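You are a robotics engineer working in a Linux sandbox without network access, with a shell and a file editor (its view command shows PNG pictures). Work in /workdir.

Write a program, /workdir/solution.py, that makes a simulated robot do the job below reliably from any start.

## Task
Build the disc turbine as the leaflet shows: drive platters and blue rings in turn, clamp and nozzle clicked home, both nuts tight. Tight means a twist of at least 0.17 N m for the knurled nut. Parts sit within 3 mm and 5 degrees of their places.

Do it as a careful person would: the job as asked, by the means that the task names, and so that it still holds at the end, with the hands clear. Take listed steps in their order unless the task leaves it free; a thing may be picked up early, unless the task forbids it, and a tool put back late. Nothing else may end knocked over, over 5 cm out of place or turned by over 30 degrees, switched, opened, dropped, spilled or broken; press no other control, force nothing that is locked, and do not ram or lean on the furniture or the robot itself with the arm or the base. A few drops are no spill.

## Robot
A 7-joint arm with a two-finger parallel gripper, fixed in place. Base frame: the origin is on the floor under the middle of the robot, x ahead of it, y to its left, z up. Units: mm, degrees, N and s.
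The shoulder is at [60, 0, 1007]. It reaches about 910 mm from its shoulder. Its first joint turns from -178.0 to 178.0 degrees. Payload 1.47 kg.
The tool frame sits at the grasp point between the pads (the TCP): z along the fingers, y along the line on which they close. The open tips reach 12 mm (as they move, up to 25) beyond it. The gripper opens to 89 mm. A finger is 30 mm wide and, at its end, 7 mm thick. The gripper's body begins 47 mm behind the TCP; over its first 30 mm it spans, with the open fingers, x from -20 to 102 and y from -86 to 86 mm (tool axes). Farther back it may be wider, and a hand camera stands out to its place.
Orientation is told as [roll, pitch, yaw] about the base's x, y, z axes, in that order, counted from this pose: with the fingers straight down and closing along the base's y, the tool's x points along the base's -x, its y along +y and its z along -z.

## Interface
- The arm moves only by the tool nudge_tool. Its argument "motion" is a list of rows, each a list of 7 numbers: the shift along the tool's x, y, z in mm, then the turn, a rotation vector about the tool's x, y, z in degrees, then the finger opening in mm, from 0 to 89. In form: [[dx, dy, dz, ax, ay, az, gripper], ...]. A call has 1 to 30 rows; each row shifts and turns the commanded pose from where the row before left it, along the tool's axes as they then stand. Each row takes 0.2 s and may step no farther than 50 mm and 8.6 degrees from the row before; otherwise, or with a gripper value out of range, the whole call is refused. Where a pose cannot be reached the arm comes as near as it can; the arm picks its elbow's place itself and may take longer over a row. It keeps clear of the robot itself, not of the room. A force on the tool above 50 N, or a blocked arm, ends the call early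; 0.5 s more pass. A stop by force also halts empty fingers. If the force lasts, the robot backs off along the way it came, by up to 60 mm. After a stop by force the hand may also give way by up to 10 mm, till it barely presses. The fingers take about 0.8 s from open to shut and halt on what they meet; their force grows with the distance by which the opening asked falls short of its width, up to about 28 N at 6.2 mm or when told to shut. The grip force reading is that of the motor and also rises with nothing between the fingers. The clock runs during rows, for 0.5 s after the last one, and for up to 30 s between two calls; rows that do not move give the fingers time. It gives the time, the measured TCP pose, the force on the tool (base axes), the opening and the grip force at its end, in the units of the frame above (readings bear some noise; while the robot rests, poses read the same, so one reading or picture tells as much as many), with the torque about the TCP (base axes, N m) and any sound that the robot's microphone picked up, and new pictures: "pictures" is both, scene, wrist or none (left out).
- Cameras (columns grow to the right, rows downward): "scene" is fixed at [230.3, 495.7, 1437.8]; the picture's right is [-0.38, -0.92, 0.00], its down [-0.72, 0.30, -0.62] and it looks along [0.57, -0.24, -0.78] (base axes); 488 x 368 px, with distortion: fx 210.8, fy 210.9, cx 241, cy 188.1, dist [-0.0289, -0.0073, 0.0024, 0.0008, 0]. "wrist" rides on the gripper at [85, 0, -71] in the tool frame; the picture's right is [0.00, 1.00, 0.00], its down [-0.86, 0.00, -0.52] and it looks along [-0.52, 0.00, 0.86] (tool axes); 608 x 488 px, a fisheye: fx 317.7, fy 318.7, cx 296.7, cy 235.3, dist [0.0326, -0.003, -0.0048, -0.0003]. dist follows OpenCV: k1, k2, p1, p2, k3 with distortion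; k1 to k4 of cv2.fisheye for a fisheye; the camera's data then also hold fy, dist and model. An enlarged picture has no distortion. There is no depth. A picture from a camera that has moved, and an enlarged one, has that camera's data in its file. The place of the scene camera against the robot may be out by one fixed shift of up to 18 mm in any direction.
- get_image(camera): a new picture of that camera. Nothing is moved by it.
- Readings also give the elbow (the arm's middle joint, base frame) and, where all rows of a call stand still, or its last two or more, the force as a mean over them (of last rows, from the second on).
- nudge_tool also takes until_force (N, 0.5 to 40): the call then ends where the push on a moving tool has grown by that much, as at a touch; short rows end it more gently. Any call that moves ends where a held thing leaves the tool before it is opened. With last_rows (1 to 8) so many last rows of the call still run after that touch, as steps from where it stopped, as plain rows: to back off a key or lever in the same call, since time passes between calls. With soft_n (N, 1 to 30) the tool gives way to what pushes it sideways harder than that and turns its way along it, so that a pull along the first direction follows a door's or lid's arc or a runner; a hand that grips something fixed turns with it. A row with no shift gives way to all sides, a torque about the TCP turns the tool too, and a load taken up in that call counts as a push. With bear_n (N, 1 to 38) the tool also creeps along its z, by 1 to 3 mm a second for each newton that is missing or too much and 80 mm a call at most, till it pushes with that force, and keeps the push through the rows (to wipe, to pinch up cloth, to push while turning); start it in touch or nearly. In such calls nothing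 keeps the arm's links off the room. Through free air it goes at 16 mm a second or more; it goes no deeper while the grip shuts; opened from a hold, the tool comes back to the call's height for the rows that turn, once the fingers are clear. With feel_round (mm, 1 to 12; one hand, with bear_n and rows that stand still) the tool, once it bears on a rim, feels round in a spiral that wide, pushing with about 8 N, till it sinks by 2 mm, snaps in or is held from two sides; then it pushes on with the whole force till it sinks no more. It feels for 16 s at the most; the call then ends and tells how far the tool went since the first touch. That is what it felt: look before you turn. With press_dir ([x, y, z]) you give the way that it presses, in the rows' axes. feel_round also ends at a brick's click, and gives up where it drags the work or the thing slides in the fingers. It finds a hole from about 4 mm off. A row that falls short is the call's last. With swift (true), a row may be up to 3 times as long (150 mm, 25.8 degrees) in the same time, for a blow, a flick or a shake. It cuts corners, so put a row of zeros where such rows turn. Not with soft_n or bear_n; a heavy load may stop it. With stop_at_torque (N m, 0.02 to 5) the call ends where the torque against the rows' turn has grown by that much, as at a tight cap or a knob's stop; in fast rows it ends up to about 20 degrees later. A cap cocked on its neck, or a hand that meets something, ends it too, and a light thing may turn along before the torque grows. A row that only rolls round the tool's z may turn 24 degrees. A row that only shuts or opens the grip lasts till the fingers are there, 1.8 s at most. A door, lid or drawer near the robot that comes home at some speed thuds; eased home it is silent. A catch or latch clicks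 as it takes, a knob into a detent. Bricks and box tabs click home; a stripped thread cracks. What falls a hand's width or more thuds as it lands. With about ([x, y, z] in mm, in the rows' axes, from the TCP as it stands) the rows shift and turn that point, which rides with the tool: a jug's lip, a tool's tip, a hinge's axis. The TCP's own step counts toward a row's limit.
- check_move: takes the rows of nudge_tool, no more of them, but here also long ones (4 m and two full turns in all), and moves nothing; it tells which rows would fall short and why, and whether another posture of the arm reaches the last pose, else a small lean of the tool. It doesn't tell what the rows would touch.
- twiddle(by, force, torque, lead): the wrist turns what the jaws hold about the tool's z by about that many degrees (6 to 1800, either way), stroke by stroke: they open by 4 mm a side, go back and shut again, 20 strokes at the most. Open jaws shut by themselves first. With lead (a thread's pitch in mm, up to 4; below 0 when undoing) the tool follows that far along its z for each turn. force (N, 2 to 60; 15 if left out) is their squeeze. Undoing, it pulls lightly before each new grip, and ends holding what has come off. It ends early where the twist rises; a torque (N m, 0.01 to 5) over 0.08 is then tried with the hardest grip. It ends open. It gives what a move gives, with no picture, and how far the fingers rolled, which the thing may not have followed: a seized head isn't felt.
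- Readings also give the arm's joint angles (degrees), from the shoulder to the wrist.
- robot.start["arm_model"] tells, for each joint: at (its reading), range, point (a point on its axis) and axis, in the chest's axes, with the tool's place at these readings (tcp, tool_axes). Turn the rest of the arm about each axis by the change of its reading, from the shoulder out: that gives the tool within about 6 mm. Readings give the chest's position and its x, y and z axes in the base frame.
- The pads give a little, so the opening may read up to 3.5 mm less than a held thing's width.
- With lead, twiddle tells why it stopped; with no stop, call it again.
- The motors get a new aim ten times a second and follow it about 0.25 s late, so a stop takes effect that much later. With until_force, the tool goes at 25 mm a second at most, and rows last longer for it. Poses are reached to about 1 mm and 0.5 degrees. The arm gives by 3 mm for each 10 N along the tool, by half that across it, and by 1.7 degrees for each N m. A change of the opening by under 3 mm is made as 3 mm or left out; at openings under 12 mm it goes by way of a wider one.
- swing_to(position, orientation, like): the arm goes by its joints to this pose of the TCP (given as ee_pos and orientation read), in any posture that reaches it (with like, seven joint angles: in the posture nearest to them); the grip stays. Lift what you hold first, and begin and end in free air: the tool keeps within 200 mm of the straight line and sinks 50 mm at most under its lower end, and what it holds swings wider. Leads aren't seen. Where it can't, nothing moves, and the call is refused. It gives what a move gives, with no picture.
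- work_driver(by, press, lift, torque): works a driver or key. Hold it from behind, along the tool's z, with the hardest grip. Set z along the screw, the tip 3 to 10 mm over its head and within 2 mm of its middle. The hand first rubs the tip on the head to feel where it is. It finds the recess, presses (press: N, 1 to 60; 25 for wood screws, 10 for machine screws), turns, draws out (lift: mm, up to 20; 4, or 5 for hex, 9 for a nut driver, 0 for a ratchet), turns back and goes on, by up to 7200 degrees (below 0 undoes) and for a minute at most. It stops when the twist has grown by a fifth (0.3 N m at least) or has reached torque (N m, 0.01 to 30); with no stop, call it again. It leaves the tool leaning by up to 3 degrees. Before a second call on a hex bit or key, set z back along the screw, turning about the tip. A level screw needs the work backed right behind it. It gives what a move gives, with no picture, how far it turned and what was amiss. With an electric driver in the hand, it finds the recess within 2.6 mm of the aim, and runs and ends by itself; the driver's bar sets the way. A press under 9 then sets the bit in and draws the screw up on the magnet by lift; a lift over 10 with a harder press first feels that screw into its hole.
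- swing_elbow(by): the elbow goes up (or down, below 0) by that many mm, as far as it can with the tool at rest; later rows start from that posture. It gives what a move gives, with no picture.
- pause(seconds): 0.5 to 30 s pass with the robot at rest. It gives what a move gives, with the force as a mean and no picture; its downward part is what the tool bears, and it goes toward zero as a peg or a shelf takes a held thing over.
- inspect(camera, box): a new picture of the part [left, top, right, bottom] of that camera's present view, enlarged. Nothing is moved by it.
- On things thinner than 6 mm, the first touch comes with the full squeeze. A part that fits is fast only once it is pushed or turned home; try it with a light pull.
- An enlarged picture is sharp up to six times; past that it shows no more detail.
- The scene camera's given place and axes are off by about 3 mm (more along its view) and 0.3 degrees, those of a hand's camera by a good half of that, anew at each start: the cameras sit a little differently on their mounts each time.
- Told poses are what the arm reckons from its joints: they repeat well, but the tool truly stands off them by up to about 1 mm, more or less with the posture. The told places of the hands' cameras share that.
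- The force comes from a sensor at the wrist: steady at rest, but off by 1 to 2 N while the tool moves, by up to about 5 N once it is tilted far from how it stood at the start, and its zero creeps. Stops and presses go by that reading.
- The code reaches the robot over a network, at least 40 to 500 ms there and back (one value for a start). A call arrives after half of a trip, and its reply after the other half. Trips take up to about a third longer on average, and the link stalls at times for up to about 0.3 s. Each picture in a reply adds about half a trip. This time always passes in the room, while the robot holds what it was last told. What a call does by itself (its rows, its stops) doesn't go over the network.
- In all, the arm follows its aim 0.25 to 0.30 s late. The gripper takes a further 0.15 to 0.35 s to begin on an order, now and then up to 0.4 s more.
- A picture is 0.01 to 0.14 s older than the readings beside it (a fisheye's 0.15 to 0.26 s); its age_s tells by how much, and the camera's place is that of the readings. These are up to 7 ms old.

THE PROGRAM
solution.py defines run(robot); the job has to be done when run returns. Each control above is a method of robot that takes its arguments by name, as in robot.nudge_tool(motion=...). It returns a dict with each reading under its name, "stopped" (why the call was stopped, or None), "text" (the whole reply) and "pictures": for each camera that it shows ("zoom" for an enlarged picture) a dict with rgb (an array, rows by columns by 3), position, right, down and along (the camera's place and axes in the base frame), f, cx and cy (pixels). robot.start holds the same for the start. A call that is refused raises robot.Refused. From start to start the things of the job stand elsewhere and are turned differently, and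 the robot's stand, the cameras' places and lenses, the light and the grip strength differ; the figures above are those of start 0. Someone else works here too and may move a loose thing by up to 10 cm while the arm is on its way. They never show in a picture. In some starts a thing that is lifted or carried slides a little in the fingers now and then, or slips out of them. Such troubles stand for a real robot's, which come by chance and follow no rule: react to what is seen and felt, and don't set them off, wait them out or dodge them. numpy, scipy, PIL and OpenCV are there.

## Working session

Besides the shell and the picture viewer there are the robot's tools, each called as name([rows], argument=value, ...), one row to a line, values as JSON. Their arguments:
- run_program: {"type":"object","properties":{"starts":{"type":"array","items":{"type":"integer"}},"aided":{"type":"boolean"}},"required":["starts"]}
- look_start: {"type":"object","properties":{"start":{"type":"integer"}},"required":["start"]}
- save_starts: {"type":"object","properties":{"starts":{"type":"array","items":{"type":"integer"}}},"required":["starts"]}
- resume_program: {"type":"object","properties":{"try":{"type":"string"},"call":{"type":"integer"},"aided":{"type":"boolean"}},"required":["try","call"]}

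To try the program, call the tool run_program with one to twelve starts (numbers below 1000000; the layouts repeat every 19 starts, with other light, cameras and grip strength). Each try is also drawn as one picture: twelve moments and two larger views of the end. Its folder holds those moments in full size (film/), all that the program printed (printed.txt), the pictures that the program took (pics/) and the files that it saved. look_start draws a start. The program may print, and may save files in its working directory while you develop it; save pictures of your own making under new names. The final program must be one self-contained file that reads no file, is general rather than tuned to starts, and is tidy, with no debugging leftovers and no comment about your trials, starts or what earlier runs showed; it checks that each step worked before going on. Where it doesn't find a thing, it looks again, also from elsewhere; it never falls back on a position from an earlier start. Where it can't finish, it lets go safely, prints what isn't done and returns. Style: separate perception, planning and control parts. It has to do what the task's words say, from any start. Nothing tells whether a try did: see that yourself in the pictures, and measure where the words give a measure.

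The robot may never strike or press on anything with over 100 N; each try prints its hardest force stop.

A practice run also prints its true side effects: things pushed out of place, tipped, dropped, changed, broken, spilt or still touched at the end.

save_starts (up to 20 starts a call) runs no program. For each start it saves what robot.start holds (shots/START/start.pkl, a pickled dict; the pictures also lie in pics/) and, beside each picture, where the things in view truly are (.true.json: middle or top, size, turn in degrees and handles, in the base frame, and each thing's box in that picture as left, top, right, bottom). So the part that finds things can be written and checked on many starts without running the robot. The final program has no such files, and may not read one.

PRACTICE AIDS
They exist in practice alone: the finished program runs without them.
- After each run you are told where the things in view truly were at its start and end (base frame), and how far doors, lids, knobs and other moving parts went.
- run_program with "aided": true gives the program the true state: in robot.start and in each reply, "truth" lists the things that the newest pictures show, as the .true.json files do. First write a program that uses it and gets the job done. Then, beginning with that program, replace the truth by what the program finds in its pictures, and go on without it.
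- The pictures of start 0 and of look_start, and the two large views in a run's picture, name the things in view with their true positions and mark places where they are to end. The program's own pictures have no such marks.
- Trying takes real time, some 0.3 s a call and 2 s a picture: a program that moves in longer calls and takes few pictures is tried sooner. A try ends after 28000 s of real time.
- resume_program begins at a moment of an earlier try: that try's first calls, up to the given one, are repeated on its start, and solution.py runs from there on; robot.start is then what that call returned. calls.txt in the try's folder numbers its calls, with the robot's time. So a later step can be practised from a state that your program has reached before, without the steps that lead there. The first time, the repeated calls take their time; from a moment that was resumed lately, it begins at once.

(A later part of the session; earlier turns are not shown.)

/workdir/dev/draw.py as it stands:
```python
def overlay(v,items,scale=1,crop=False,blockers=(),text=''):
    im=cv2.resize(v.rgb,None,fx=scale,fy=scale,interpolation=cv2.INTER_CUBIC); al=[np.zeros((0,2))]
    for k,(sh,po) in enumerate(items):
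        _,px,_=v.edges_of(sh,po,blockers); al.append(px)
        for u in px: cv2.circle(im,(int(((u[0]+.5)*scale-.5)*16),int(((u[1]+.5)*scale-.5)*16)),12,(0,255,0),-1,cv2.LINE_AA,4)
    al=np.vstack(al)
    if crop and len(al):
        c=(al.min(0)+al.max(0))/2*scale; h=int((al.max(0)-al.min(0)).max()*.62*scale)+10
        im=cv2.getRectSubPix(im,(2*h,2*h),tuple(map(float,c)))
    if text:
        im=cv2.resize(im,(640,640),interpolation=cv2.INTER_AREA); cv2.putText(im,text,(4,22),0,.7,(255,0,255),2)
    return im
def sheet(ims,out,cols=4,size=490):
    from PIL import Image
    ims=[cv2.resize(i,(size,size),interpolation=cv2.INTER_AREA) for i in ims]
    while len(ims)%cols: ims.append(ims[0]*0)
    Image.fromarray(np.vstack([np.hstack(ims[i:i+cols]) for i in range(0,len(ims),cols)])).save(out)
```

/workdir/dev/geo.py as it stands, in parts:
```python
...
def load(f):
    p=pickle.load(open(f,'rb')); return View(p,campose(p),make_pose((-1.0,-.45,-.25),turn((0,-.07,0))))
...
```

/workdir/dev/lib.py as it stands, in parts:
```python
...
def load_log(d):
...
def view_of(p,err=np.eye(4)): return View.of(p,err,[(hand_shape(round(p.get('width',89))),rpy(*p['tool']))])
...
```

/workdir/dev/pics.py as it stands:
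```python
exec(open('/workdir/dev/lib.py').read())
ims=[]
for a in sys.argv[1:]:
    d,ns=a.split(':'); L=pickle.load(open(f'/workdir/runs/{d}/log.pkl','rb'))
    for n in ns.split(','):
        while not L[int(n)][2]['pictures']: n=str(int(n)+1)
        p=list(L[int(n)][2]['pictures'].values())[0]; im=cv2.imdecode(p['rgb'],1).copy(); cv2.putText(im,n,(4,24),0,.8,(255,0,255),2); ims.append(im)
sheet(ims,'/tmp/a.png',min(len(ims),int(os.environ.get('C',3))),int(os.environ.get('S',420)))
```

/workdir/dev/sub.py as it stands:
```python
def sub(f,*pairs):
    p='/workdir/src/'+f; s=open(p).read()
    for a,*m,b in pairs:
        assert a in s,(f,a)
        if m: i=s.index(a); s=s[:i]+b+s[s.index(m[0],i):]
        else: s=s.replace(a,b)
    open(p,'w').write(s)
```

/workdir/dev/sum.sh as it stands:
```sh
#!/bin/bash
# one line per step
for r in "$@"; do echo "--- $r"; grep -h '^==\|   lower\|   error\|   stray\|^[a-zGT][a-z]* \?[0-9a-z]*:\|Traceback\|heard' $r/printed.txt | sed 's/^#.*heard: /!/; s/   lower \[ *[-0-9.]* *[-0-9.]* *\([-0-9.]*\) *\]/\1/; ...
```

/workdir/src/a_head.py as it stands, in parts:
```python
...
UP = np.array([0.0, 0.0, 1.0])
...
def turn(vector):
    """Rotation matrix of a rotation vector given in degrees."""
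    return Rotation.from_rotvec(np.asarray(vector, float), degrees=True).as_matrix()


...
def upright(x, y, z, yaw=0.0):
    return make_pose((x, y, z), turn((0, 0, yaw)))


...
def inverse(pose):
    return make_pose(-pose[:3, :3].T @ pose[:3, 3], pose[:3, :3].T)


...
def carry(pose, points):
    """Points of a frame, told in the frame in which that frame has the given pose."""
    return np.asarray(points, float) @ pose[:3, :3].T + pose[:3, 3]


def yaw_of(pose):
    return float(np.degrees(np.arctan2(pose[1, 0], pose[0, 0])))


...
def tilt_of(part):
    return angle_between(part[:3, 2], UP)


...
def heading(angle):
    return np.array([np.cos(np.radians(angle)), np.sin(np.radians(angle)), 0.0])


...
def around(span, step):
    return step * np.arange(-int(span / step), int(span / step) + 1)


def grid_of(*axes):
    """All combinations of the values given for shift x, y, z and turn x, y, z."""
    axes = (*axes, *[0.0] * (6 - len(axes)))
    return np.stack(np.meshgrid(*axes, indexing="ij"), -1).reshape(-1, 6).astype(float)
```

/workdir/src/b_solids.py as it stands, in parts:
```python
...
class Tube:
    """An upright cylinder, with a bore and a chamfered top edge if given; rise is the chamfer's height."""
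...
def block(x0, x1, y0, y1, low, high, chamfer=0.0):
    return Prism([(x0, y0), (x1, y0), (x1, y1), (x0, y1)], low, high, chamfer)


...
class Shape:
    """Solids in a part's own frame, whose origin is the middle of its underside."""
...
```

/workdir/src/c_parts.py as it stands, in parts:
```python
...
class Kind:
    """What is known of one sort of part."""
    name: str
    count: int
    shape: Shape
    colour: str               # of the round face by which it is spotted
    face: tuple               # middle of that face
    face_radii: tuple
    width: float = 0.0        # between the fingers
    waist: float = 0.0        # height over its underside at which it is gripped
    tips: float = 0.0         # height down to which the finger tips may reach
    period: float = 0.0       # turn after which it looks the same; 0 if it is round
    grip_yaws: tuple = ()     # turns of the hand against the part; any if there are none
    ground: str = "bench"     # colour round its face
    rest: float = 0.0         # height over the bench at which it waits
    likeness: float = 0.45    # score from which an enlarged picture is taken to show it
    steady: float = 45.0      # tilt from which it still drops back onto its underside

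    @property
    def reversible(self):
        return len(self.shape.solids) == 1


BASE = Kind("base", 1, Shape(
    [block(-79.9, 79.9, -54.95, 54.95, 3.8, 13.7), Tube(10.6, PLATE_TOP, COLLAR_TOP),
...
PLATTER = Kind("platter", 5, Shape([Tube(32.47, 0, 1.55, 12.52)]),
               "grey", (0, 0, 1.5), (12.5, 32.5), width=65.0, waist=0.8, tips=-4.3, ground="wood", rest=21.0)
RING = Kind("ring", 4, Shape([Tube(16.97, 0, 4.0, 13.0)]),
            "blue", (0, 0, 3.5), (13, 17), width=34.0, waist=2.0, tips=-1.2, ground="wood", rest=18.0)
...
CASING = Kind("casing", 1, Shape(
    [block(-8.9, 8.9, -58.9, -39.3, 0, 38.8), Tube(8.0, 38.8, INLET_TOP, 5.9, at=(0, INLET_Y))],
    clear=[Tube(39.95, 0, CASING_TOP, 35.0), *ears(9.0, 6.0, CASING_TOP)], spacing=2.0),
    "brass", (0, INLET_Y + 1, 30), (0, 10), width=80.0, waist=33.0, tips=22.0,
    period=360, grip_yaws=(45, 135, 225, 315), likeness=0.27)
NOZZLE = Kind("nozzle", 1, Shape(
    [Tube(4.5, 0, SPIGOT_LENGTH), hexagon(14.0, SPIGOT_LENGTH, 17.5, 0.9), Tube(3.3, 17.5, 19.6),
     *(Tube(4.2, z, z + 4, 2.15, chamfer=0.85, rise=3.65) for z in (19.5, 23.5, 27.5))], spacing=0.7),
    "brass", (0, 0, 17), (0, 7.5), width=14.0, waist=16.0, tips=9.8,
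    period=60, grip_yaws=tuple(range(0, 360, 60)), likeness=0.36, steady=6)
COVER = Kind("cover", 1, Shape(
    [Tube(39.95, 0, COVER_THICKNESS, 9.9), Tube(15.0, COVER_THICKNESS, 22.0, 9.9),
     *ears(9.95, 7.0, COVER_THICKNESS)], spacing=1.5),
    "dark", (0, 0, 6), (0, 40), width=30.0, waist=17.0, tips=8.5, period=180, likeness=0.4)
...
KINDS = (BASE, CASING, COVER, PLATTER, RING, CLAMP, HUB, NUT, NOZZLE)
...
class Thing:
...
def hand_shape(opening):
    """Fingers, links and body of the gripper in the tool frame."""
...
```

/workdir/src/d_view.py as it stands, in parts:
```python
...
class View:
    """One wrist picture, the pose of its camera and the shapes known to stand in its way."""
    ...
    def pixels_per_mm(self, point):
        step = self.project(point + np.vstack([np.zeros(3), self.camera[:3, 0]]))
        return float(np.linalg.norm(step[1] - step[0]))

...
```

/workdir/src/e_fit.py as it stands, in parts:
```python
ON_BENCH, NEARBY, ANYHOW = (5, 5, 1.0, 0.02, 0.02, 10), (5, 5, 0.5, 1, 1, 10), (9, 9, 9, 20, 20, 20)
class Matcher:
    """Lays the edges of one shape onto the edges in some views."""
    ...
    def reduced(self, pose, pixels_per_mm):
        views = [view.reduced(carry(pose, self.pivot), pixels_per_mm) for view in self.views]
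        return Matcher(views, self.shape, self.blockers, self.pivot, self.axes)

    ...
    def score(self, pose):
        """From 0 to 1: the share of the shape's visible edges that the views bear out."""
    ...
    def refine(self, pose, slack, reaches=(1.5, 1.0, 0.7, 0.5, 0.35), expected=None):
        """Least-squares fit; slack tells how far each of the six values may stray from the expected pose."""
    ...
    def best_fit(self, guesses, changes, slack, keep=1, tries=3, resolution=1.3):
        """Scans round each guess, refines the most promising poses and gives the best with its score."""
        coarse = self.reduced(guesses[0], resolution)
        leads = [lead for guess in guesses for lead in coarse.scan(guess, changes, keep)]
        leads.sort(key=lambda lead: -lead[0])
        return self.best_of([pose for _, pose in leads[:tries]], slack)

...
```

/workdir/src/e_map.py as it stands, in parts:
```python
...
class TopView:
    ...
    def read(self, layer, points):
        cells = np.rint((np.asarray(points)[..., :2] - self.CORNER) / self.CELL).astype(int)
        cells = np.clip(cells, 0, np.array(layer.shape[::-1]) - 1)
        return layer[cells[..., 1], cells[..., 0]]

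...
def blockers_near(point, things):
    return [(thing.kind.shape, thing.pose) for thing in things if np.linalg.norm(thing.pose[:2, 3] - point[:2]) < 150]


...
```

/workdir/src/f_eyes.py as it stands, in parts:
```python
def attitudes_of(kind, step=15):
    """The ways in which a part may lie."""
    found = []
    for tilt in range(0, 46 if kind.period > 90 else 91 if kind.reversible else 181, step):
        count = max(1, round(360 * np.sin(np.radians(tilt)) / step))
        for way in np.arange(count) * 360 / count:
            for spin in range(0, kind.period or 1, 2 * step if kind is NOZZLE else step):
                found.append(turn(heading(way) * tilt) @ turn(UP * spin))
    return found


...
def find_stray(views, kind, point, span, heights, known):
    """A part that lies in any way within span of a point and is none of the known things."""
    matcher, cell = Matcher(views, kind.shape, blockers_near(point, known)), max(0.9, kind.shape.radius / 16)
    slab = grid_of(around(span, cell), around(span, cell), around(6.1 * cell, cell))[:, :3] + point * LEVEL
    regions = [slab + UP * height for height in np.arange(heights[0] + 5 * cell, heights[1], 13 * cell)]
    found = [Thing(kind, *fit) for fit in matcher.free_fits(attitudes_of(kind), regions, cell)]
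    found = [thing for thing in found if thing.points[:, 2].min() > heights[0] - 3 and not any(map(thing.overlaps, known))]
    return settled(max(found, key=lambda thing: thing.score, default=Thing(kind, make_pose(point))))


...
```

```bash
cd /workdir; W=900 dev/sum.sh runs/015_start4{4,8}; cat dev/log.sh
```

```text
--- runs/015_start44

 hub 37.2 0.3 !thud drop: at [404. 386. 879.] hub: dropped for the test  stray hub near [403. 386. 872.] score 0.71 mid [394.18 361.79 772.98] tilt 0 17s 36.4 -0.8 0. E [-0.13 0.47 -0. ] 0.1 
 platter 1 20. -0.1 drop: at [408. 395. 851.] platter 1: dropped for the test E [-0.35 0.38 0.39] 0.1 
 ring 1 14.3 -0.7 !thud drop: at [414. 318. 879.] ring 1: dropped for the test  stray ring near [414. 318. 858.] score 0.22 mid [426.63 283.93 765.01] tilt 73 12s  stray ring near [436. 274. 744.] score 0.56 mid [435.96 273.79 742.02] tilt 0 5s 14.5 0.9 -0.8 E [-0.26 -0.74 -0.11] 0.1 
 platter 2 20.1 -0.8 !thud drop: at [131. 476. 879.] platter 2: dropped for the test  stray platter near [132. 477. 865.] score 0.68 mid [108.98 499.85 753.43] tilt 29 5s 34.8 -1. 0.5 E [ 0.13 -0.85 0.59] 0.5 
 ring 2 14.8 -0.7 drop: at [422. 284. 879.] ring 2: dropped for the test  stray ring near [422. 285. 858.] score 0.36 mid [451.97 279.25 789.79] tilt 59 16s  stray ring near [336. 292. 744.] score 0.71 mid [336.72 292.24 741.1 ] tilt 0 6s 14.5 -0. 17.6 0.3 E [0.26 0.51 0.26] 0.2 
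 clamp 18.1 clamp: it is no longer where it was seen  stray clamp near [483. 460. 744.] score 0.26 mid [494.56 499.61 807.12] tilt 121 20s  stray clamp near [461. 511. 746.] score 0.79 mid [461.5 511.36 744.09] tilt 0 13s 18.6 0.7 drop: at [408. 395. 827.] clamp: dropped for the test E [0.18 0.11 1.92] 0.2 0.3 !snap E [ 0.12 -0.42 0.65] 0.2 

--- runs/015_start48

 hub 36.4 -0.8 drop: at [621. 330. 841.] hub: dropped for the test  stray hub near [621. 330. 836.] score 0.73 mid [619.69 329.68 758.59] tilt 0 16s 37.8 0.5 -0.2 E [ 0.41 0.4 -0.19] 0.1 
 platter 1 19.2 -2.1 drop: at [422. 252. 878.] platter 1: dropped for the test  stray platter near [422. 252. 865.] score 0.55 mid [392.1 209.25 791.84] tilt 87 3s platter 1: it is no longer where it was seen  stray platter near [392. 209. 792.] score 0.13 mid [388.04 188.94 785.75] tilt 72 3s  stray platter near [336. 276. 745.] score 0.68 mid [336.04 276.25 752.18] tilt 21 3s 30.5 0.1 platter 1: the fingers did not close on it  stray platter near [336. 276. 752.] score 0.69 mid [334.22 271.06 751.82] tilt 21 6s 30. 0.9 0.7 E [-0.09 0.38 0.63] 0.1 
 ring 1 16.2 1.1 !thud drop: at [432. 239. 880.] ring 1: dropped for the test  stray ring near [432. 239. 858.] score 0.62 mid [441.92 209.71 762.94] tilt 24 11s 19.7 -0.9 1.5 E [-0.3 0.51 -0.14] 0.4 
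 platter 2 20.9 0.5 drop: at [263. 320. 874.] platter 2: dropped for the test  stray platter near [263. 320. 858.] score 0.78 mid [281.36 321.07 762.16] tilt 23 6s 29.6 -0.2 0.7 E [-0.11 -0.47 0.8 ] 0.4 
 ring 2 14.8 -0.9 drop: at [426. 243. 838.] ring 2: dropped for the test ring 2: it is not on its seat  stray ring near [427. 243. 769.] score 0.73 mid [425.7 243.46 785.4 ] tilt 23 10s 21.7 -1. 1.2 E [0.16 0.19 0.16] 0.4 
 clamp 18.6 0.5 drop: at [427. 244. 827.] clamp: dropped for the test E [-0.2 -0.63 2.11] 0.2 0.2 !snap E [-0.16 -0.41 0.68] 0.2 

#!/bin/bash
# log.sh run step end-pattern first-line
sed -n "/== $2/,/$3/p" /workdir/runs/$1/printed.txt | sed -e 's/mean force: \[[^]]*\]//; s/; the commanded pose.*//; s/the force on the tool changed by as much as was asked/FORCE/; s/nudge_tool//; s/ J=\[[^]]*\]//; s/ t=[0-9.]*//; s/ r[0-9]* / /' -e "s/'motion': //; s/'until_force'/uf/; s/, /,/g; s/ g=[0-9.]*//; s/  */ /g" | grep -v 'inspect$\|get_image$' | cut -c1-${W:-190} | tail -n +${4:-1}
```

```bash
cd /workdir; python3 dev/tstray.py 015_start43:0 015_start45:3,10 015_start46:5,10
```

```text
015_start43 0 casing [473. 244. 875.] 0.25 [488.9 210.2 813.4] 46 truth {(490.0, 231.0, 780.0, 3)} 11s
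015_start45 3 nozzle [476. 263. 747.] 0.39 [475.8 263.3 747. ] 90 truth {(476.0, 262.0, 747.0, 90)} 43s
015_start45 10 nut [483. 324. 818.] 0.57 [488.6 323.1 817.5] 90 truth {(489.0, 322.0, 817.0, 90)} 19s
015_start46 5 platter [444. -15. 751.] 0.73 [438.8 -14.7 748.1] 13 truth {(439.0, -15.0, 748.0, 13)} 4s
015_start46 10 ring [ 447. -291.  751.] 0.75 [ 447.7 -290.8  751.1] 0 truth {(447.0, -291.0, 751.0, 180)} 8s
```

View /tmp/a.png

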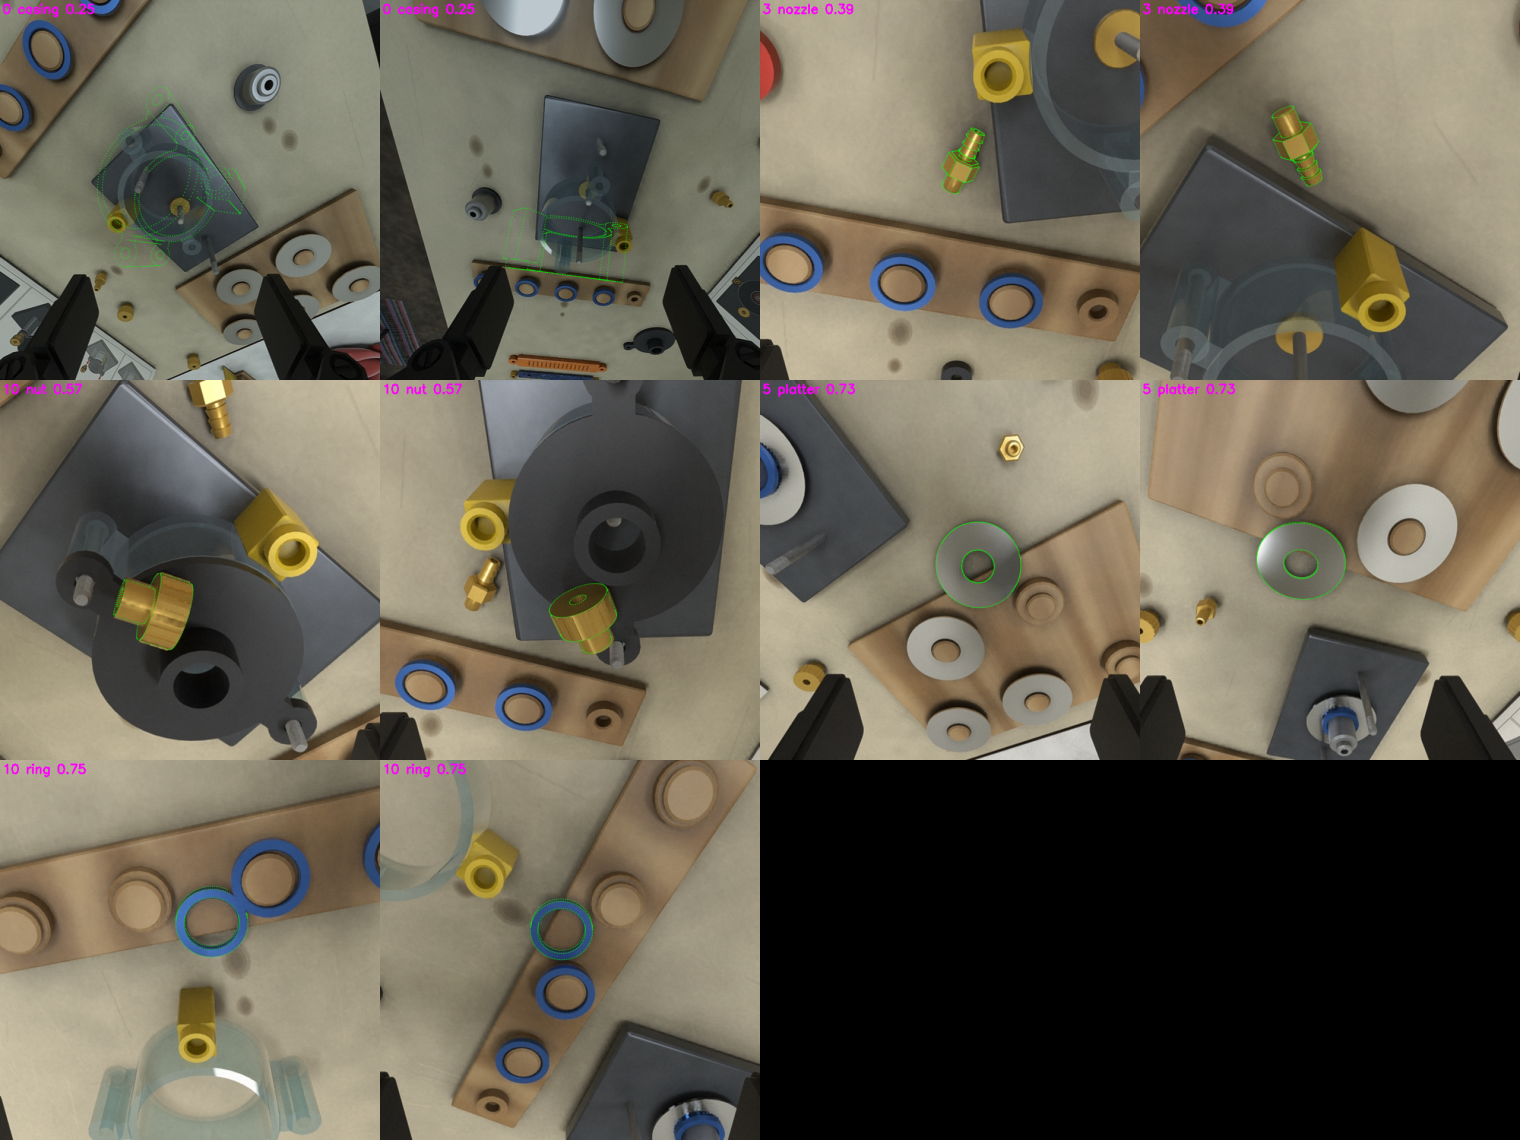

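```bash
cd /workdir; W=170 dev/log.sh 015_start45 "nut 2" "near \[548" 1 | grep -v "^#[0-9]* {[89]} p" | tail -42
```

```text
 stray nut near [ 778. -205. 758.] score 0.25 mid [ 783.29 -207.1 755.52] tilt 178 12s
#322 {18} p=[540.9,358.4,900.7] o=[-0.3,-0.1,101.8] F=[0.1,-0.1,0.0] T=[0.01,0.02,0.01] w=88.8 
#324 {30} p=[541.1,357.9,900.5] o=[0.0,0.1,-31.1] F=[0.0,0.0,0.0] T=[-0.01,0.01,0.01] w=88.8 
#325 {3} p=[541.2,357.9,900.6] o=[0.0,0.0,-28.2] F=[0.1,-0.1,0.0] T=[0.03,0.03,0.0] w=88.8 
 stray nut near [544. 360. 762.] score 0.58 mid [544.18 358.67 766.59] tilt 90 13s
 grasps 190 cost 108.0 lean 16 side 49 0.6s
 fit nut score 0.64 at [553.95 357.08 766.71] yaw 80.2 tilt 90.4 change [-0.52 0.48 0.05 -0.04 -0.21 0.11]
#329 {17,uf: 6.0} p=[537.0,365.9,814.5] o=[-15.1,-10.0,-8.6] F=[0.4,0.1,0.1] T=[-0.02,0.05,-0.02] w=35.6 
 lower [-0.1 -0.2 27.3]
 fit nut score 0.67 at [553.89 357.23 767.45] yaw 84.1 tilt 91.3 change [-0.09 0.01 0.58 -0.16 -0.83 0.78]
#331 {9,uf: 6.0} p=[535.9,365.9,788.2] o=[-15.3,-10.5,-8.1] F=[0.4,0.3,0.0] T=[-0.06,0.06,-0.02] w=35.6 
 lower [-0.7 -0.2 0.5]
#332 {1} p=[535.9,365.9,788.5] o=[-15.3,-10.5,-8.1] F=[0.4,0.1,0.1] T=[-0.05,0.06,-0.02] w=23.2 
#333 {10} p=[535.8,366.0,868.2] o=[-15.1,-10.6,-8.0] F=[0.5,0.1,0.0] T=[-0.02,0.06,-0.02] w=0.0 stopped in row 9: the held thing left the tool
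nut 2: stopped in row 9: the held thing left the tool
#334 {1} p=[535.9,366.0,868.4] o=[-15.1,-10.6,-8.0] F=[0.4,0.1,-0.1] T=[-0.03,0.06,-0.03] w=34.7 
#335 {5} p=[535.8,366.0,879.6] o=[-15.1,-10.6,-8.0] F=[0.3,0.1,-0.2] T=[-0.03,0.03,-0.02] w=34.7 
#336 {5} p=[535.8,365.9,879.5] o=[-15.1,-10.6,-8.0] F=[0.4,0.2,-0.1] T=[-0.04,0.04,-0.02] w=34.7 
#339 {30} p=[538.9,360.2,899.8] o=[-0.1,-0.1,104.4] F=[0.1,0.0,0.0] T=[0.0,0.03,0.02] w=88.8 
#340 {3} p=[539.1,360.4,900.1] o=[-0.2,-0.2,102.1] F=[0.1,-0.1,0.0] T=[0.02,0.02,0.02] w=88.8 
 stray nut near [539. 360. 847.] score 0.58 mid [539.78 359.05 767.34] tilt 90 21s
 grasps 190 cost 101.5 lean 15 side 29 0.4s
#342 {30} p=[534.9,362.7,882.4] o=[-12.2,-0.2,-43.7] F=[0.4,0.2,-0.1] T=[-0.02,0.06,0.01] w=35.2 
#343 {10} p=[534.0,363.8,879.4] o=[-14.9,0.0,8.2] F=[0.4,0.2,-0.2] T=[-0.04,0.05,-0.01] w=35.2 
 fit nut score 0.66 at [549.99 360.45 767.5 ] yaw -174.3 tilt 90.6 change [-0.18 -0.14 0.04 0.06 -0.37 0.22]
#345 {17,uf: 6.0} p=[533.7,363.2,814.1] o=[-15.3,-0.4,8.2] F=[0.4,0.1,0.0] T=[-0.02,0.05,-0.01] w=35.2 
 lower [-0.1 0.2 28.4]
 fit nut score 0.63 at [549.79 361.26 767.14] yaw -173.2 tilt 90.6 change [-0.16 0.54 -0.35 -0.01 0.05 1.49]
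#347 {9,uf: 6.0} p=[534.0,363.1,785.3] o=[-15.2,-0.4,9.9] F=[0.3,0.0,1.0] T=[0.0,0.07,0.0] w=35.2 
 lower [ 0.4 -0.3 -0. ]
#348 {1} p=[533.9,363.0,785.2] o=[-15.2,-0.4,9.8] F=[0.2,0.0,0.0] T=[-0.01,0.06,-0.01] w=23.2 
#349 {10} p=[534.0,363.0,880.3] o=[-15.2,-0.4,9.9] F=[0.4,0.1,-0.6] T=[-0.02,0.06,-0.02] w=23.2 
 fit nut score 0.63 at [550.03 361.27 861.45] yaw -174.1 tilt 90.4 change [-0.13 0.57 0.76 -0. 0.06 -0.46]
#351 {29} p=[549.4,249.4,879.7] o=[-7.9,-0.2,-37.6] F=[0.1,0.2,0.0] T=[-0.02,0.02,0.02] w=0.0 heard: thud | stopped in row 9: the held thing left the tool
nut 2: stopped in row 9: the held thing left the tool
#352 {1} p=[549.6,249.3,879.8] o=[-7.9,-0.2,-37.6] F=[0.2,0.1,-0.1] T=[-0.02,0.04,0.01] w=34.7 
#353 {5} p=[549.6,249.3,879.8] o=[-7.9,-0.2,-37.6] F=[0.1,0.2,-0.1] T=[-0.03,0.02,0.02] w=34.7 
#354 {5} p=[549.6,249.3,879.8] o=[-7.9,-0.2,-37.6] F=[0.2,0.1,0.0] T=[-0.02,0.03,0.01] w=34.7 
#355 {6} p=[541.6,244.3,899.8] o=[-0.2,-0.1,-38.2] F=[0.0,0.0,-0.1] T=[0.0,0.0,0.01] w=88.8 
#357 {30} p=[541.3,244.1,899.6] o=[0.3,0.0,94.6] F=[0.1,0.1,0.0] T=[0.0,0.02,0.01] w=88.8 
#358 {3} p=[541.2,244.1,899.5] o=[0.3,0.0,92.0] F=[0.1,0.0,-0.1] T=[0.0,0.02,0.01] w=88.8 
 stray nut near [548. 248. 860.] score 0.45 mid [553.08 244.49 752.36] tilt 12 17s
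```

```bash
cd /workdir; grep -l "left the tool" runs/0{09,10,11,12,13,14}*/printed.txt; grep -h -B3 -A2 "left the tool" runs/0{09,10,11,12,13,14}*/printed.txt | cut -c1-230 | head -40; python3 dev/pics.py 015_start46:7,9,11,13,15,17
```

```text
runs/009_start20/printed.txt
runs/011_start26/printed.txt
runs/011_start28/printed.txt
runs/011_start29/printed.txt
runs/011_start30/printed.txt
runs/012_start28/printed.txt
     fit ring score 0.81 at [583.98 368.35 855.84] yaw 18.5 tilt 0.5 change [-0.81  0.22 -0.07  0.18 -0.38 -0.01]
#142 r2 inspect
     fit base score 0.77 at [585.36 367.04 739.88] yaw 48.5 tilt 0.0 change [-0.06 -0.05 -0.03 -0.   -0.    0.01]
#143 r6 nudge_tool {'motion': 7} t=271.4 p=[584.4, 366.1, 824.9] o=[0.1, 0.1, 78.3] F=[0.0, -0.1, 0.4] T=[0.01, 0.01, 0.0] w=0.0 g=22.4 J=[59, 47, -34, 80, 28, 62, 122] stopped in row 7: the held thing left the tool; the commanded
ring 3: stopped in row 7: the held thing left the tool; the commanded pose is now the measured one
#144 r3 nudge_tool {'motion': 1} t=272.9 p=[585.0, 366.2, 825.6] o=[0.0, 0.1, 78.3] F=[0.1, 0.1, 0.3] T=[-0.01, 0.02, 0.0] w=46.0 g=0.1 J=[58, 47, -34, 80, 28, 62, 122] mean force: [0.11, 0.02, 0.38]
#145 r2 nudge_tool {'motion': 7} t=275.0 p=[585.1, 365.8, 881.0] o=[0.0, 0.1, 78.3] F=[0.1, 0.0, 0.3] T=[0.01, 0.01, 0.0] w=46.0 g=0.1 J=[59, 43, -35, 76, 25, 68, 123] mean force: [0.01, 0.08, 0.31]
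--
#94 r6 nudge_tool {'motion': 1} t=165.6 p=[332.3, 280.6, 766.1] o=[0.4, 0.0, -43.7] F=[-0.6, -2.9, 13.5] T=[-0.06, 0.0, 0.02] w=0.0 g=14.6 J=[71, 10, -24, 146, 9, 25, -97] mean force: [-1.72, -2.12, 11.24]
#95 r3 inspect
       truth drive platter [332, 282, 741, 0] y64.0
#96 r4 nudge_tool {'motion': 9} t=167.8 p=[330.9, 279.4, 776.1] o=[0.1, 0.0, -43.7] F=[-0.2, 0.1, -0.1] T=[-0.01, -0.02, 0.0] w=0.0 g=16.3 J=[71, 8, -24, 146, 7, 27, -95] stopped in row 6: the held thing left the tool; the command
Traceback (most recent call last):
  File "solution.py", line 1505, in run
--
    ~~~~~~~~^^^^^^^^^^^^^^^^^^^^^^^^^^^^^^^^^^
  File "solution.py", line 1078, in run
    raise Setback(stopped)
<run_path>.Setback: stopped in row 6: the held thing left the tool; the commanded pose is now the measured one

real 280 calls 97
--
#94 r4 nudge_tool {'motion': 1} t=146.3 p=[600.7, 185.3, 765.9] o=[0.3, 0.0, -71.0] F=[-3.5, -0.9, 10.6] T=[-0.06, 0.11, 0.0] w=0.0 g=21.6 J=[8, 35, 12, 104, -11, 42, -83] mean force: [-2.42, -0.77, 7.95]
#95 r2 inspect
       truth drive platter [615, 190, 741, 0] y56.0
#96 r3 nudge_tool {'motion': 9} t=148.1 p=[599.9, 184.8, 776.6] o=[0.2, 0.0, -71.1] F=[0.0, 0.0, -0.1] T=[0.0, 0.0, 0.0] w=0.0 g=21.3 J=[8, 34, 12, 104, -10, 43, -83] stopped in row 6: the held thing left the tool; the commanded p
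Traceback (most recent call last):
  File "solution.py", line 1505, in run
--
    ~~~~~~~~^^^^^^^^^^^^^^^^^^^^^^^^^^^^^^^^^^
  File "solution.py", line 1078, in run
    raise Setback(stopped)
<run_path>.Setback: stopped in row 6: the held thing left the tool; the commanded pose is now the measured one

real 255 calls 97
--
#91 r3 nudge_tool {'motion': 6} t=170.8 p=[533.3, 318.1, 763.2] o=[0.1, -0.2, -55.9] F=[0.4, -0.2, -0.4] T=[0.02, 0.05, 0.01] w=70.7 g=0.0 J=[24, 36, 12, 104, -10, 41, -83] mean force: [0.61, 0.08, -0.54]
#92 r4 nudge_tool {'motion': 12, 'until_force': 3.0} t=173.6 p=[533.5, 318.2, 758.1] o=[0.0, -0.2, -55.9] F=[0.5, 0.0, 0.3] T=[-0.02, 0.12, 0.01] w=70.7 g=0.3 J=[24, 36, 12, 104, -10, 41, -83] stopped in row 10: the force on the t
#93 r2 nudge_tool {'motion': 1} t=174.8 p=[533.2, 317.8, 759.4] o=[0.1, -0.2, -55.9] F=[0.5, 0.1, -0.6] T=[-0.02, 0.08, 0.01] w=70.7 g=0.1 J=[24, 36, 12, 104, -10, 41, -83] 
#94 r6 nudge_tool {'motion': 1} t=177.5 p=[532.9, 317.9, 765.5] o=[0.0, 0.0, -56.2] F=[0.5, 0.3, 0.1] T=[-0.03, 0.09, 0.0] w=0.0 g=18.7 J=[23, 35, 12, 104, -10, 42, -83] mean force: [-0.69, -0.7, 4.71] | stopped in row 1: the held
```

View /tmp/a.png

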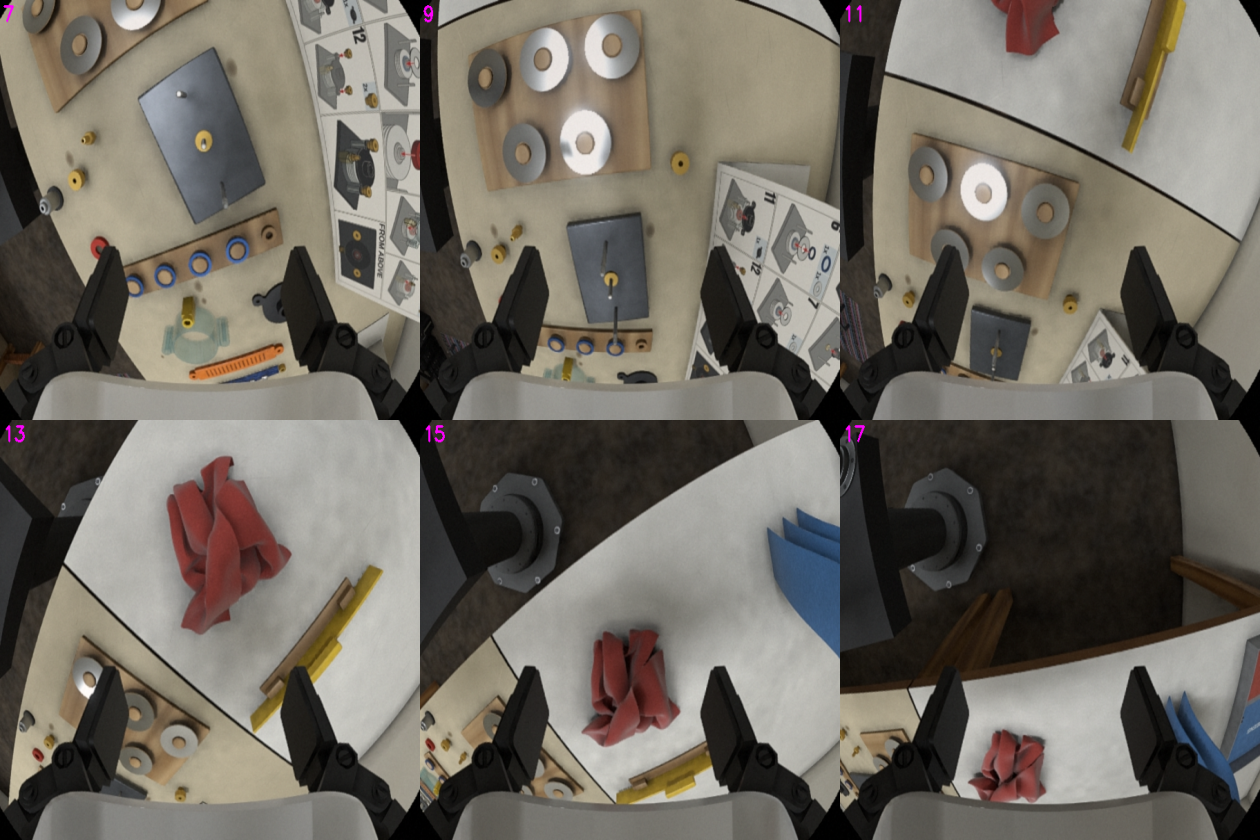

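```bash
cd /workdir; cat > /tmp/t.py <<'E'
exec(open('/workdir/dev/lib.py').read())
import json
T={}
for f in glob.glob(f'shots/8/pics/*scene.true.json'):
    j=json.load(open(f)); j=j if isinstance(j,list) else j.get('things',j)
    for t in j: print(t['name'],t.get('centre'),t.get('size'),t.get('yaw'))
K={k.name:k for k in KINDS}
S=pickle.load(open(f'/workdir/runs/015_start43/strays.pkl','rb'))
for n in (0,1,10):
    s=S[n]; k=CASING
    V=[View(cv2.imdecode(rgb,1),f,c,None,cam,[(hand_shape(89),tool)]) for rgb,f,c,cam,tool in s['views']]
    known=[Thing(K[a],b,c) for a,b,c in s['known']]
    t=[t for t in s['truth'] if t['name'].endswith('casing')][0]; print(t)
    m=Matcher(V,k.shape,blockers_near(s['point'],known))
    g=upright(*t['centre'][:2],757,t['yaw'])@upright(0,9.5,0)
    po,sc=m.best_fit([g],grid_of(around(4,1),around(4,1),around(3,1.5)),ANYHOW,keep=3); print(po[:3,3],tilt_of(po),sc, V[0].pixels_per_mm(po[:3,3]),[Matcher([v],k.shape,m.blockers).score(po) for v in V])
    cell=k.shape.radius/16; print(cell,[m.reduced(po,f/cell).score(po) for f in (1,2,4)])
E
python3 /tmp/t.py
```

```text
turbine base [531.0, -139.0, 779.0] [160.0, 110.0, 79.0] -83.0
rotor hub [276.0, -117.0, 759.0] [34.0, 34.0, 38.0] -56.0
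drive platter [366.0, 110.0, 762.0] [65.0, 65.0, 2.0] -85.0
spacer ring [360.0, -272.0, 760.0] [34.0, 34.0, 4.0] -90.0
drive platter [417.0, 22.0, 762.0] [65.0, 65.0, 2.0] -85.0
spacer ring [418.0, -273.0, 760.0] [34.0, 34.0, 4.0] -90.0
drive platter [451.0, 118.0, 762.0] [65.0, 65.0, 2.0] -85.0
spacer ring [476.0, -273.0, 760.0] [34.0, 34.0, 4.0] -90.0
drive platter [502.0, 30.0, 762.0] [65.0, 65.0, 2.0] -85.0
spacer ring [534.0, -274.0, 760.0] [34.0, 34.0, 4.0] -90.0
drive platter [537.0, 126.0, 762.0] [65.0, 65.0, 2.0] -85.0
turbine casing [424.0, -379.0, 762.0] [122.0, 99.0, 45.0] 172.0
turbine cover [589.0, -405.0, 751.0] [124.0, 80.0, 22.0] -31.0
platter clamp [323.0, -209.0, 745.0] [33.0, 33.0, 9.0] 71.0
air nozzle [385.0, -76.0, 756.0] [16.0, 14.0, 32.0] 38.0
knurled nut [341.0, -111.0, 750.0] [23.0, 23.0, 21.0] -133.0
{'name': 'turbine casing', 'centre': [490.0, 231.0, 780.0], 'size': [122.0, 99.0, 45.0], 'yaw': 123.0, 'tilt': 3, 'foot_top_z': [753.0, 807.0]}
[481.82 226.39 756.5 ] 2.160637835398639 0.36165055636070714 1.5575782717350535 [0.36274481063651637, 0.3605688221567035]
3.8125 [0.15552690849193135, 0.27026140889785416, 0.3677445331625434]
{'name': 'turbine casing', 'centre': [490.0, 231.0, 780.0], 'size': [122.0, 99.0, 45.0], 'yaw': 123.0, 'tilt': 3, 'foot_top_z': [753.0, 807.0]}
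[481.   226.49 757.12] 2.868723704293498 0.46351116324087976 1.6244680916408356 [0.47220693110955075, 0.454774280630513]
3.8125 [0.1738782195936503, 0.28610928072129166, 0.43396988491844485]
{'name': 'turbine casing', 'centre': [490.0, 231.0, 780.0], 'size': [122.0, 99.0, 45.0], 'yaw': 123.0, 'tilt': 3, 'foot_top_z': [753.0, 807.0]}
[480.9  226.81 757.63] 2.865523925513381 0.45185321405165396 1.9922548260176427 [0.48121807613055895, 0.42238422125615716]
3.8125 [0.17878630967374076, 0.2825532306522184, 0.4267928665657375]
```

```bash
cd /workdir; cp -r src /tmp/src_v3a; cat dev/sub.py; cat > /tmp/p.py <<'E'
exec(open('/workdir/dev/sub.py').read())
sub('src/e_map.py',
("""            for spin in range(0, kind.period or 1, 2 * step if kind is NOZZLE else step):""",
"""            for spin in range(0, kind.period or 1, 2 * step if kind is NOZZLE else step if tilt else 4):"""),
("""    matcher, cell = Matcher(views, kind.shape, blockers_near(point, known)), max(0.9, kind.shape.radius / 16)
""","""    matcher, cell = Matcher(views, kind.shape, blockers_near(point, known)), np.clip(kind.shape.radius / 16, 0.9, 2)
"""))
E
python3 /tmp/p.py; python3 dev/tstray.py 015_start43:0,1,10,13,6 015_start45:8
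```

```text
def sub(f,*pairs):
    p='/workdir/src/'+f; s=open(p).read()
    for a,*m,b in pairs:
        assert a in s,(f,a)
        if m: i=s.index(a); s=s[:i]+b+s[s.index(m[0],i):]
        else: s=s.replace(a,b)
    open(p,'w').write(s)
015_start43 0 casing [473. 244. 875.] 0.25 [488.9 210.2 813.4] 46 truth {(490.0, 231.0, 780.0, 3)} 9s
015_start43 1 casing [523. 254. 770.] 0.19 [503.9 233.3 826.7] 50 truth set() 9s
015_start43 10 casing [524. 254. 785.] 0.15 [505.2 232.8 825.5] 50 truth set() 10s
015_start43 13 casing [ 910. -246.  785.] 0.27 [ 892.6 -240.9  809.9] 46 truth set() 8s
015_start43 6 casing [546. 238. 745.] 0.07 [527.2 231.  807.1] 44 truth set() 10s
015_start45 8 cover [464. 348. 800.] 0.62 [471.5 342.4 821.9] 12 truth {(472.0, 342.0, 822.0, 11)} 7sTraceback (most recent call last):
  File "/tmp/p.py", line 2, in <module>
    sub('src/e_map.py',
    ~~~^^^^^^^^^^^^^^^^
    ("""            for spin in range(0, kind.period or 1, 2 * step if kind is NOZZLE else step):""",
    ^^^^^^^^^^^^^^^^^^^^^^^^^^^^^^^^^^^^^^^^^^^^^^^^^^^^^^^^^^^^^^^^^^^^^^^^^^^^^^^^^^^^^^^^^^^^^^^^^
    ...<2 lines>...
    ""","""    matcher, cell = Matcher(views, kind.shape, blockers_near(point, known)), np.clip(kind.shape.radius / 16, 0.9, 2)
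    ^^^^^^^^^^^^^^^^^^^^^^^^^^^^^^^^^^^^^^^^^^^^^^^^^^^^^^^^^^^^^^^^^^^^^^^^^^^^^^^^^^^^^^^^^^^^^^^^^^^^^^^^^^^^^^^^^^^^^^^^^^^
    """))
    ^^^^^
  File "<string>", line 2, in sub
FileNotFoundError: [Errno 2] No such file or directory: '/workdir/src/src/e_map.py'
```

```bash
cd /workdir; sed -i "s#'src/e_map#'e_map#" /tmp/p.py; python3 /tmp/p.py; python3 dev/tstray.py 015_start43:0,1,10,13,6 015_start45:8
```

```text
015_start43 0 casing [473. 244. 875.] 0.25 [488.9 210.2 813.4] 46 truth {(490.0, 231.0, 780.0, 3)} 10s
015_start43 1 casing [523. 254. 770.] 0.19 [503.9 233.3 826.7] 50 truth set() 9s
015_start43 10 casing [524. 254. 785.] 0.15 [505.2 232.8 825.5] 50 truth set() 10s
015_start43 13 casing [ 910. -246.  785.] 0.27 [ 892.6 -240.9  809.9] 46 truth set() 8s
015_start43 6 casing [546. 238. 745.] 0.07 [527.2 231.  807.1] 44 truth set() 10s
015_start45 8 cover [464. 348. 800.] 0.62 [471.5 342.4 821.9] 12 truth {(472.0, 342.0, 822.0, 11)} 7sTraceback (most recent call last):
  File "/tmp/p.py", line 2, in <module>
    sub('e_map.py',
    ~~~^^^^^^^^^^^^
    ("""            for spin in range(0, kind.period or 1, 2 * step if kind is NOZZLE else step):""",
    ^^^^^^^^^^^^^^^^^^^^^^^^^^^^^^^^^^^^^^^^^^^^^^^^^^^^^^^^^^^^^^^^^^^^^^^^^^^^^^^^^^^^^^^^^^^^^^^^^
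    ...<2 lines>...
    ""","""    matcher, cell = Matcher(views, kind.shape, blockers_near(point, known)), np.clip(kind.shape.radius / 16, 0.9, 2)
    ^^^^^^^^^^^^^^^^^^^^^^^^^^^^^^^^^^^^^^^^^^^^^^^^^^^^^^^^^^^^^^^^^^^^^^^^^^^^^^^^^^^^^^^^^^^^^^^^^^^^^^^^^^^^^^^^^^^^^^^^^^^
    """))
    ^^^^^
  File "<string>", line 4, in sub
AssertionError: ('e_map.py', '            for spin in range(0, kind.period or 1, 2 * step if kind is NOZZLE else step):')
```

```bash
cd /workdir; grep -n "^def \|^class " src/e_map.py src/f_eyes.py | cut -c1-70; sed -i "s#'e_map#'f_eyes#" /tmp/p.py; python3 /tmp/p.py && python3 dev/tstray.py 015_start43:0,1,10,13,6 015_start45:8
```

```text
src/e_map.py:1:def body_colour(view):
src/e_map.py:7:def white_of(views):
src/e_map.py:12:def ramp(values, zero, one):
src/e_map.py:16:def colour_layer(view, colour, white):
src/e_map.py:40:def alike(kind, other):
src/e_map.py:44:class TopView:
src/e_map.py:133:class BenchMap:
src/e_map.py:159:def occupies(thing, point):
src/e_map.py:164:def blockers_near(point, things):
src/e_map.py:168:def find_things(top, kind, bench, known=()):
src/f_eyes.py:1:def attitudes_of(kind, step=15):
src/f_eyes.py:12:def settled(thing):
src/f_eyes.py:23:def find_stray(views, kind, point, span, heights, kno
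src/f_eyes.py:33:class Eyes:
015_start43 0 casing [473. 244. 875.] 0.44 [482.2 226.4 779.6] 4 truth {(490.0, 231.0, 780.0, 3)} 19s
015_start43 1 casing [523. 254. 770.] 0.10 [518.9 231.9 809.6] 47 truth set() 14s
015_start43 10 casing [524. 254. 785.] 0.10 [517.6 232.2 810.6] 46 truth set() 12s
015_start43 13 casing [ 910. -246.  785.] 0.14 [ 894.  -247.8  810.4] 44 truth set() 11s
015_start43 6 casing [546. 238. 745.] 0.10 [542.2 216.1 787.3] 47 truth set() 8s
015_start45 8 cover [464. 348. 800.] 0.24 [473.  341.4 819.2] 12 truth {(472.0, 342.0, 822.0, 11)} 6s
```

```bash
cd /workdir; cat > /tmp/p.py <<'E'
exec(open('/workdir/dev/sub.py').read())
sub('f_eyes.py',
("def attitudes_of","def settled",'''def attitudes_of(kind):
    """The ways in which a part may lie."""
    step, steepest = (10, 50) if kind.large else (15, 90 if kind.reversible else 180)
    found = []
    for tilt in range(0, steepest + 1, step):
        count = max(1, round(360 * np.sin(np.radians(tilt)) / step))
        for way in np.arange(count) * 360 / count:
            for spin in range(0, kind.period or 1, (8 if tilt else 4) if kind.large else 30):
                found.append(turn(heading(way) * tilt) @ turn(UP * spin))
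    return found


'''))
sub('c_parts.py',('''    @property
    def reversible''','''    @property
    def large(self):
        return self.shape.radius > 50

    @property
    def reversible'''))
E
python3 /tmp/p.py; sed -i 's/kind\.period > 90/kind.large/' src/*.py; python3 dev/tstray.py 015_start43:0,13 015_start45:8
```

```text
015_start43 0 casing [473. 244. 875.] 0.44 [482.2 226.4 779.6] 4 truth {(490.0, 231.0, 780.0, 3)} 36s
015_start43 13 casing [ 910. -246.  785.] 0.15 [ 912.7 -229.6  786.1] 39 truth set() 28s
015_start45 8 cover [464. 348. 800.] 0.29 [471.8 342.4 817.7] 18 truth {(472.0, 342.0, 822.0, 11)} 22s
```

```bash
cd /workdir; cat > /tmp/t.py <<'E'
exec(open('/workdir/dev/lib.py').read())
K={k.name:k for k in KINDS}
s=pickle.load(open(f'/workdir/runs/015_start45/strays.pkl','rb'))[8]; k=COVER
V=[View(cv2.imdecode(rgb,1),f,c,None,cam,[(hand_shape(89),tool)]) for rgb,f,c,cam,tool in s['views']]
known=[Thing(K[a],b,c) for a,b,c in s['known']]
f=Matcher.free_fits
def g(self,a,regions,cell):
    print([ (r[:,2].min(),r[:,2].max()) for r in regions])
    r=f(self,a,regions,cell)
    for p,sc in r:
        q=self.refine(p,ANYHOW,(4,3,3,2,2,1.5,1.5,1,1,.7,.5))
        print(carry(p,self.pivot),round(tilt_of(p)),round(yaw_of(p)),round(sc,2),'->',carry(q,self.pivot),round(self.score(q),2))
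    return r
Matcher.free_fits=g
find_stray(V,k,s['point'],s['span'],s['heights'],known)
E
python3 /tmp/t.py
```

```text
[(np.float64(738.2363756653548), np.float64(762.2363756653548)), (np.float64(764.2363756653548), np.float64(788.2363756653548)), (np.float64(790.2363756653548), np.float64(814.2363756653548))]
[471.89 342.71 816.76] 20 87 0.18 -> [472.1  342.52 818.82] 0.21
[471.86 342.74 816.58] 21 93 0.18 -> [471.97 342.74 818.97] 0.22
[471.78 342.92 818.18] 18 111 0.19 -> [471.47 342.42 821.92] 0.43
[472.58 343.09 816.07] 21 179 0.18 -> [472.15 342.76 818.77] 0.22
[472.37 342.36 816.76] 22 70 0.18 -> [472.17 342.68 817.89] 0.2
[472.85 340.07 813.24] 20 159 0.19 -> [471.69 340.84 815.34] 0.23
[471.91 342.91 817.89] 18 102 0.19 -> [471.47 342.43 821.92] 0.43
[471.84 342.75 817.52] 19 144 0.18 -> [471.48 342.42 821.92] 0.44
[472.06 342.91 817.56] 19 154 0.2 -> [471.48 342.43 821.86] 0.47
[472.24 342.85 818.03] 18 154 0.22 -> [471.47 342.43 821.93] 0.47
[472.14 341.5  816.33] 18 159 0.22 -> [471.48 342.01 820.28] 0.34
[471.81 342.4  817.7 ] 18 160 0.29 -> [471.46 342.43 821.91] 0.62
```

```bash
cd /workdir; cat > /tmp/t.py <<'E'
exec(open('/workdir/dev/lib.py').read())
L=load_log('015_start46')
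def holder(kind,mids,margin,peg):
    (x,y),size,angle=cv2.minAreaRect(np.float32(mids))
    pose=upright(x,y,740,angle); a,b=np.array(size)/2+margin
    pegs=[Tube(peg,9,kind.rest,at=carry(inverse(pose),(*m,0))[:2]) for m in mids]+[Tube(12,kind.rest,kind.rest+4,at=carry(inverse(pose),(*m,0))[:2]) for m in mids]
    return Shape([block(-a,a,-b,b,0,9),*pegs]),pose
H=[holder(PLATTER,[(366,110),(417,22),(451,118),(502,30),(537,126)],43,16),holder(RING,[(360,-272),(418,-273),(476,-273),(534,-274)],24,15.5)]
S=pickle.load(open(f'/workdir/runs/015_start46/strays.pkl','rb')); ims=[]
for n in (3,9):
    V=[View(cv2.imdecode(rgb,1),f,c,None,cam,[(hand_shape(89),tool)]) for rgb,f,c,cam,tool in S[n]['views']]
    ims+=[overlay(v,H,1) for v in V]
ims+=[overlay(view_of(L[i][2]['pictures']['wrist']),H,1) for i in (5,9)]
sheet(ims,'/tmp/a.png',3,500)
E
python3 /tmp/t.py
```

```text
(no output)
```

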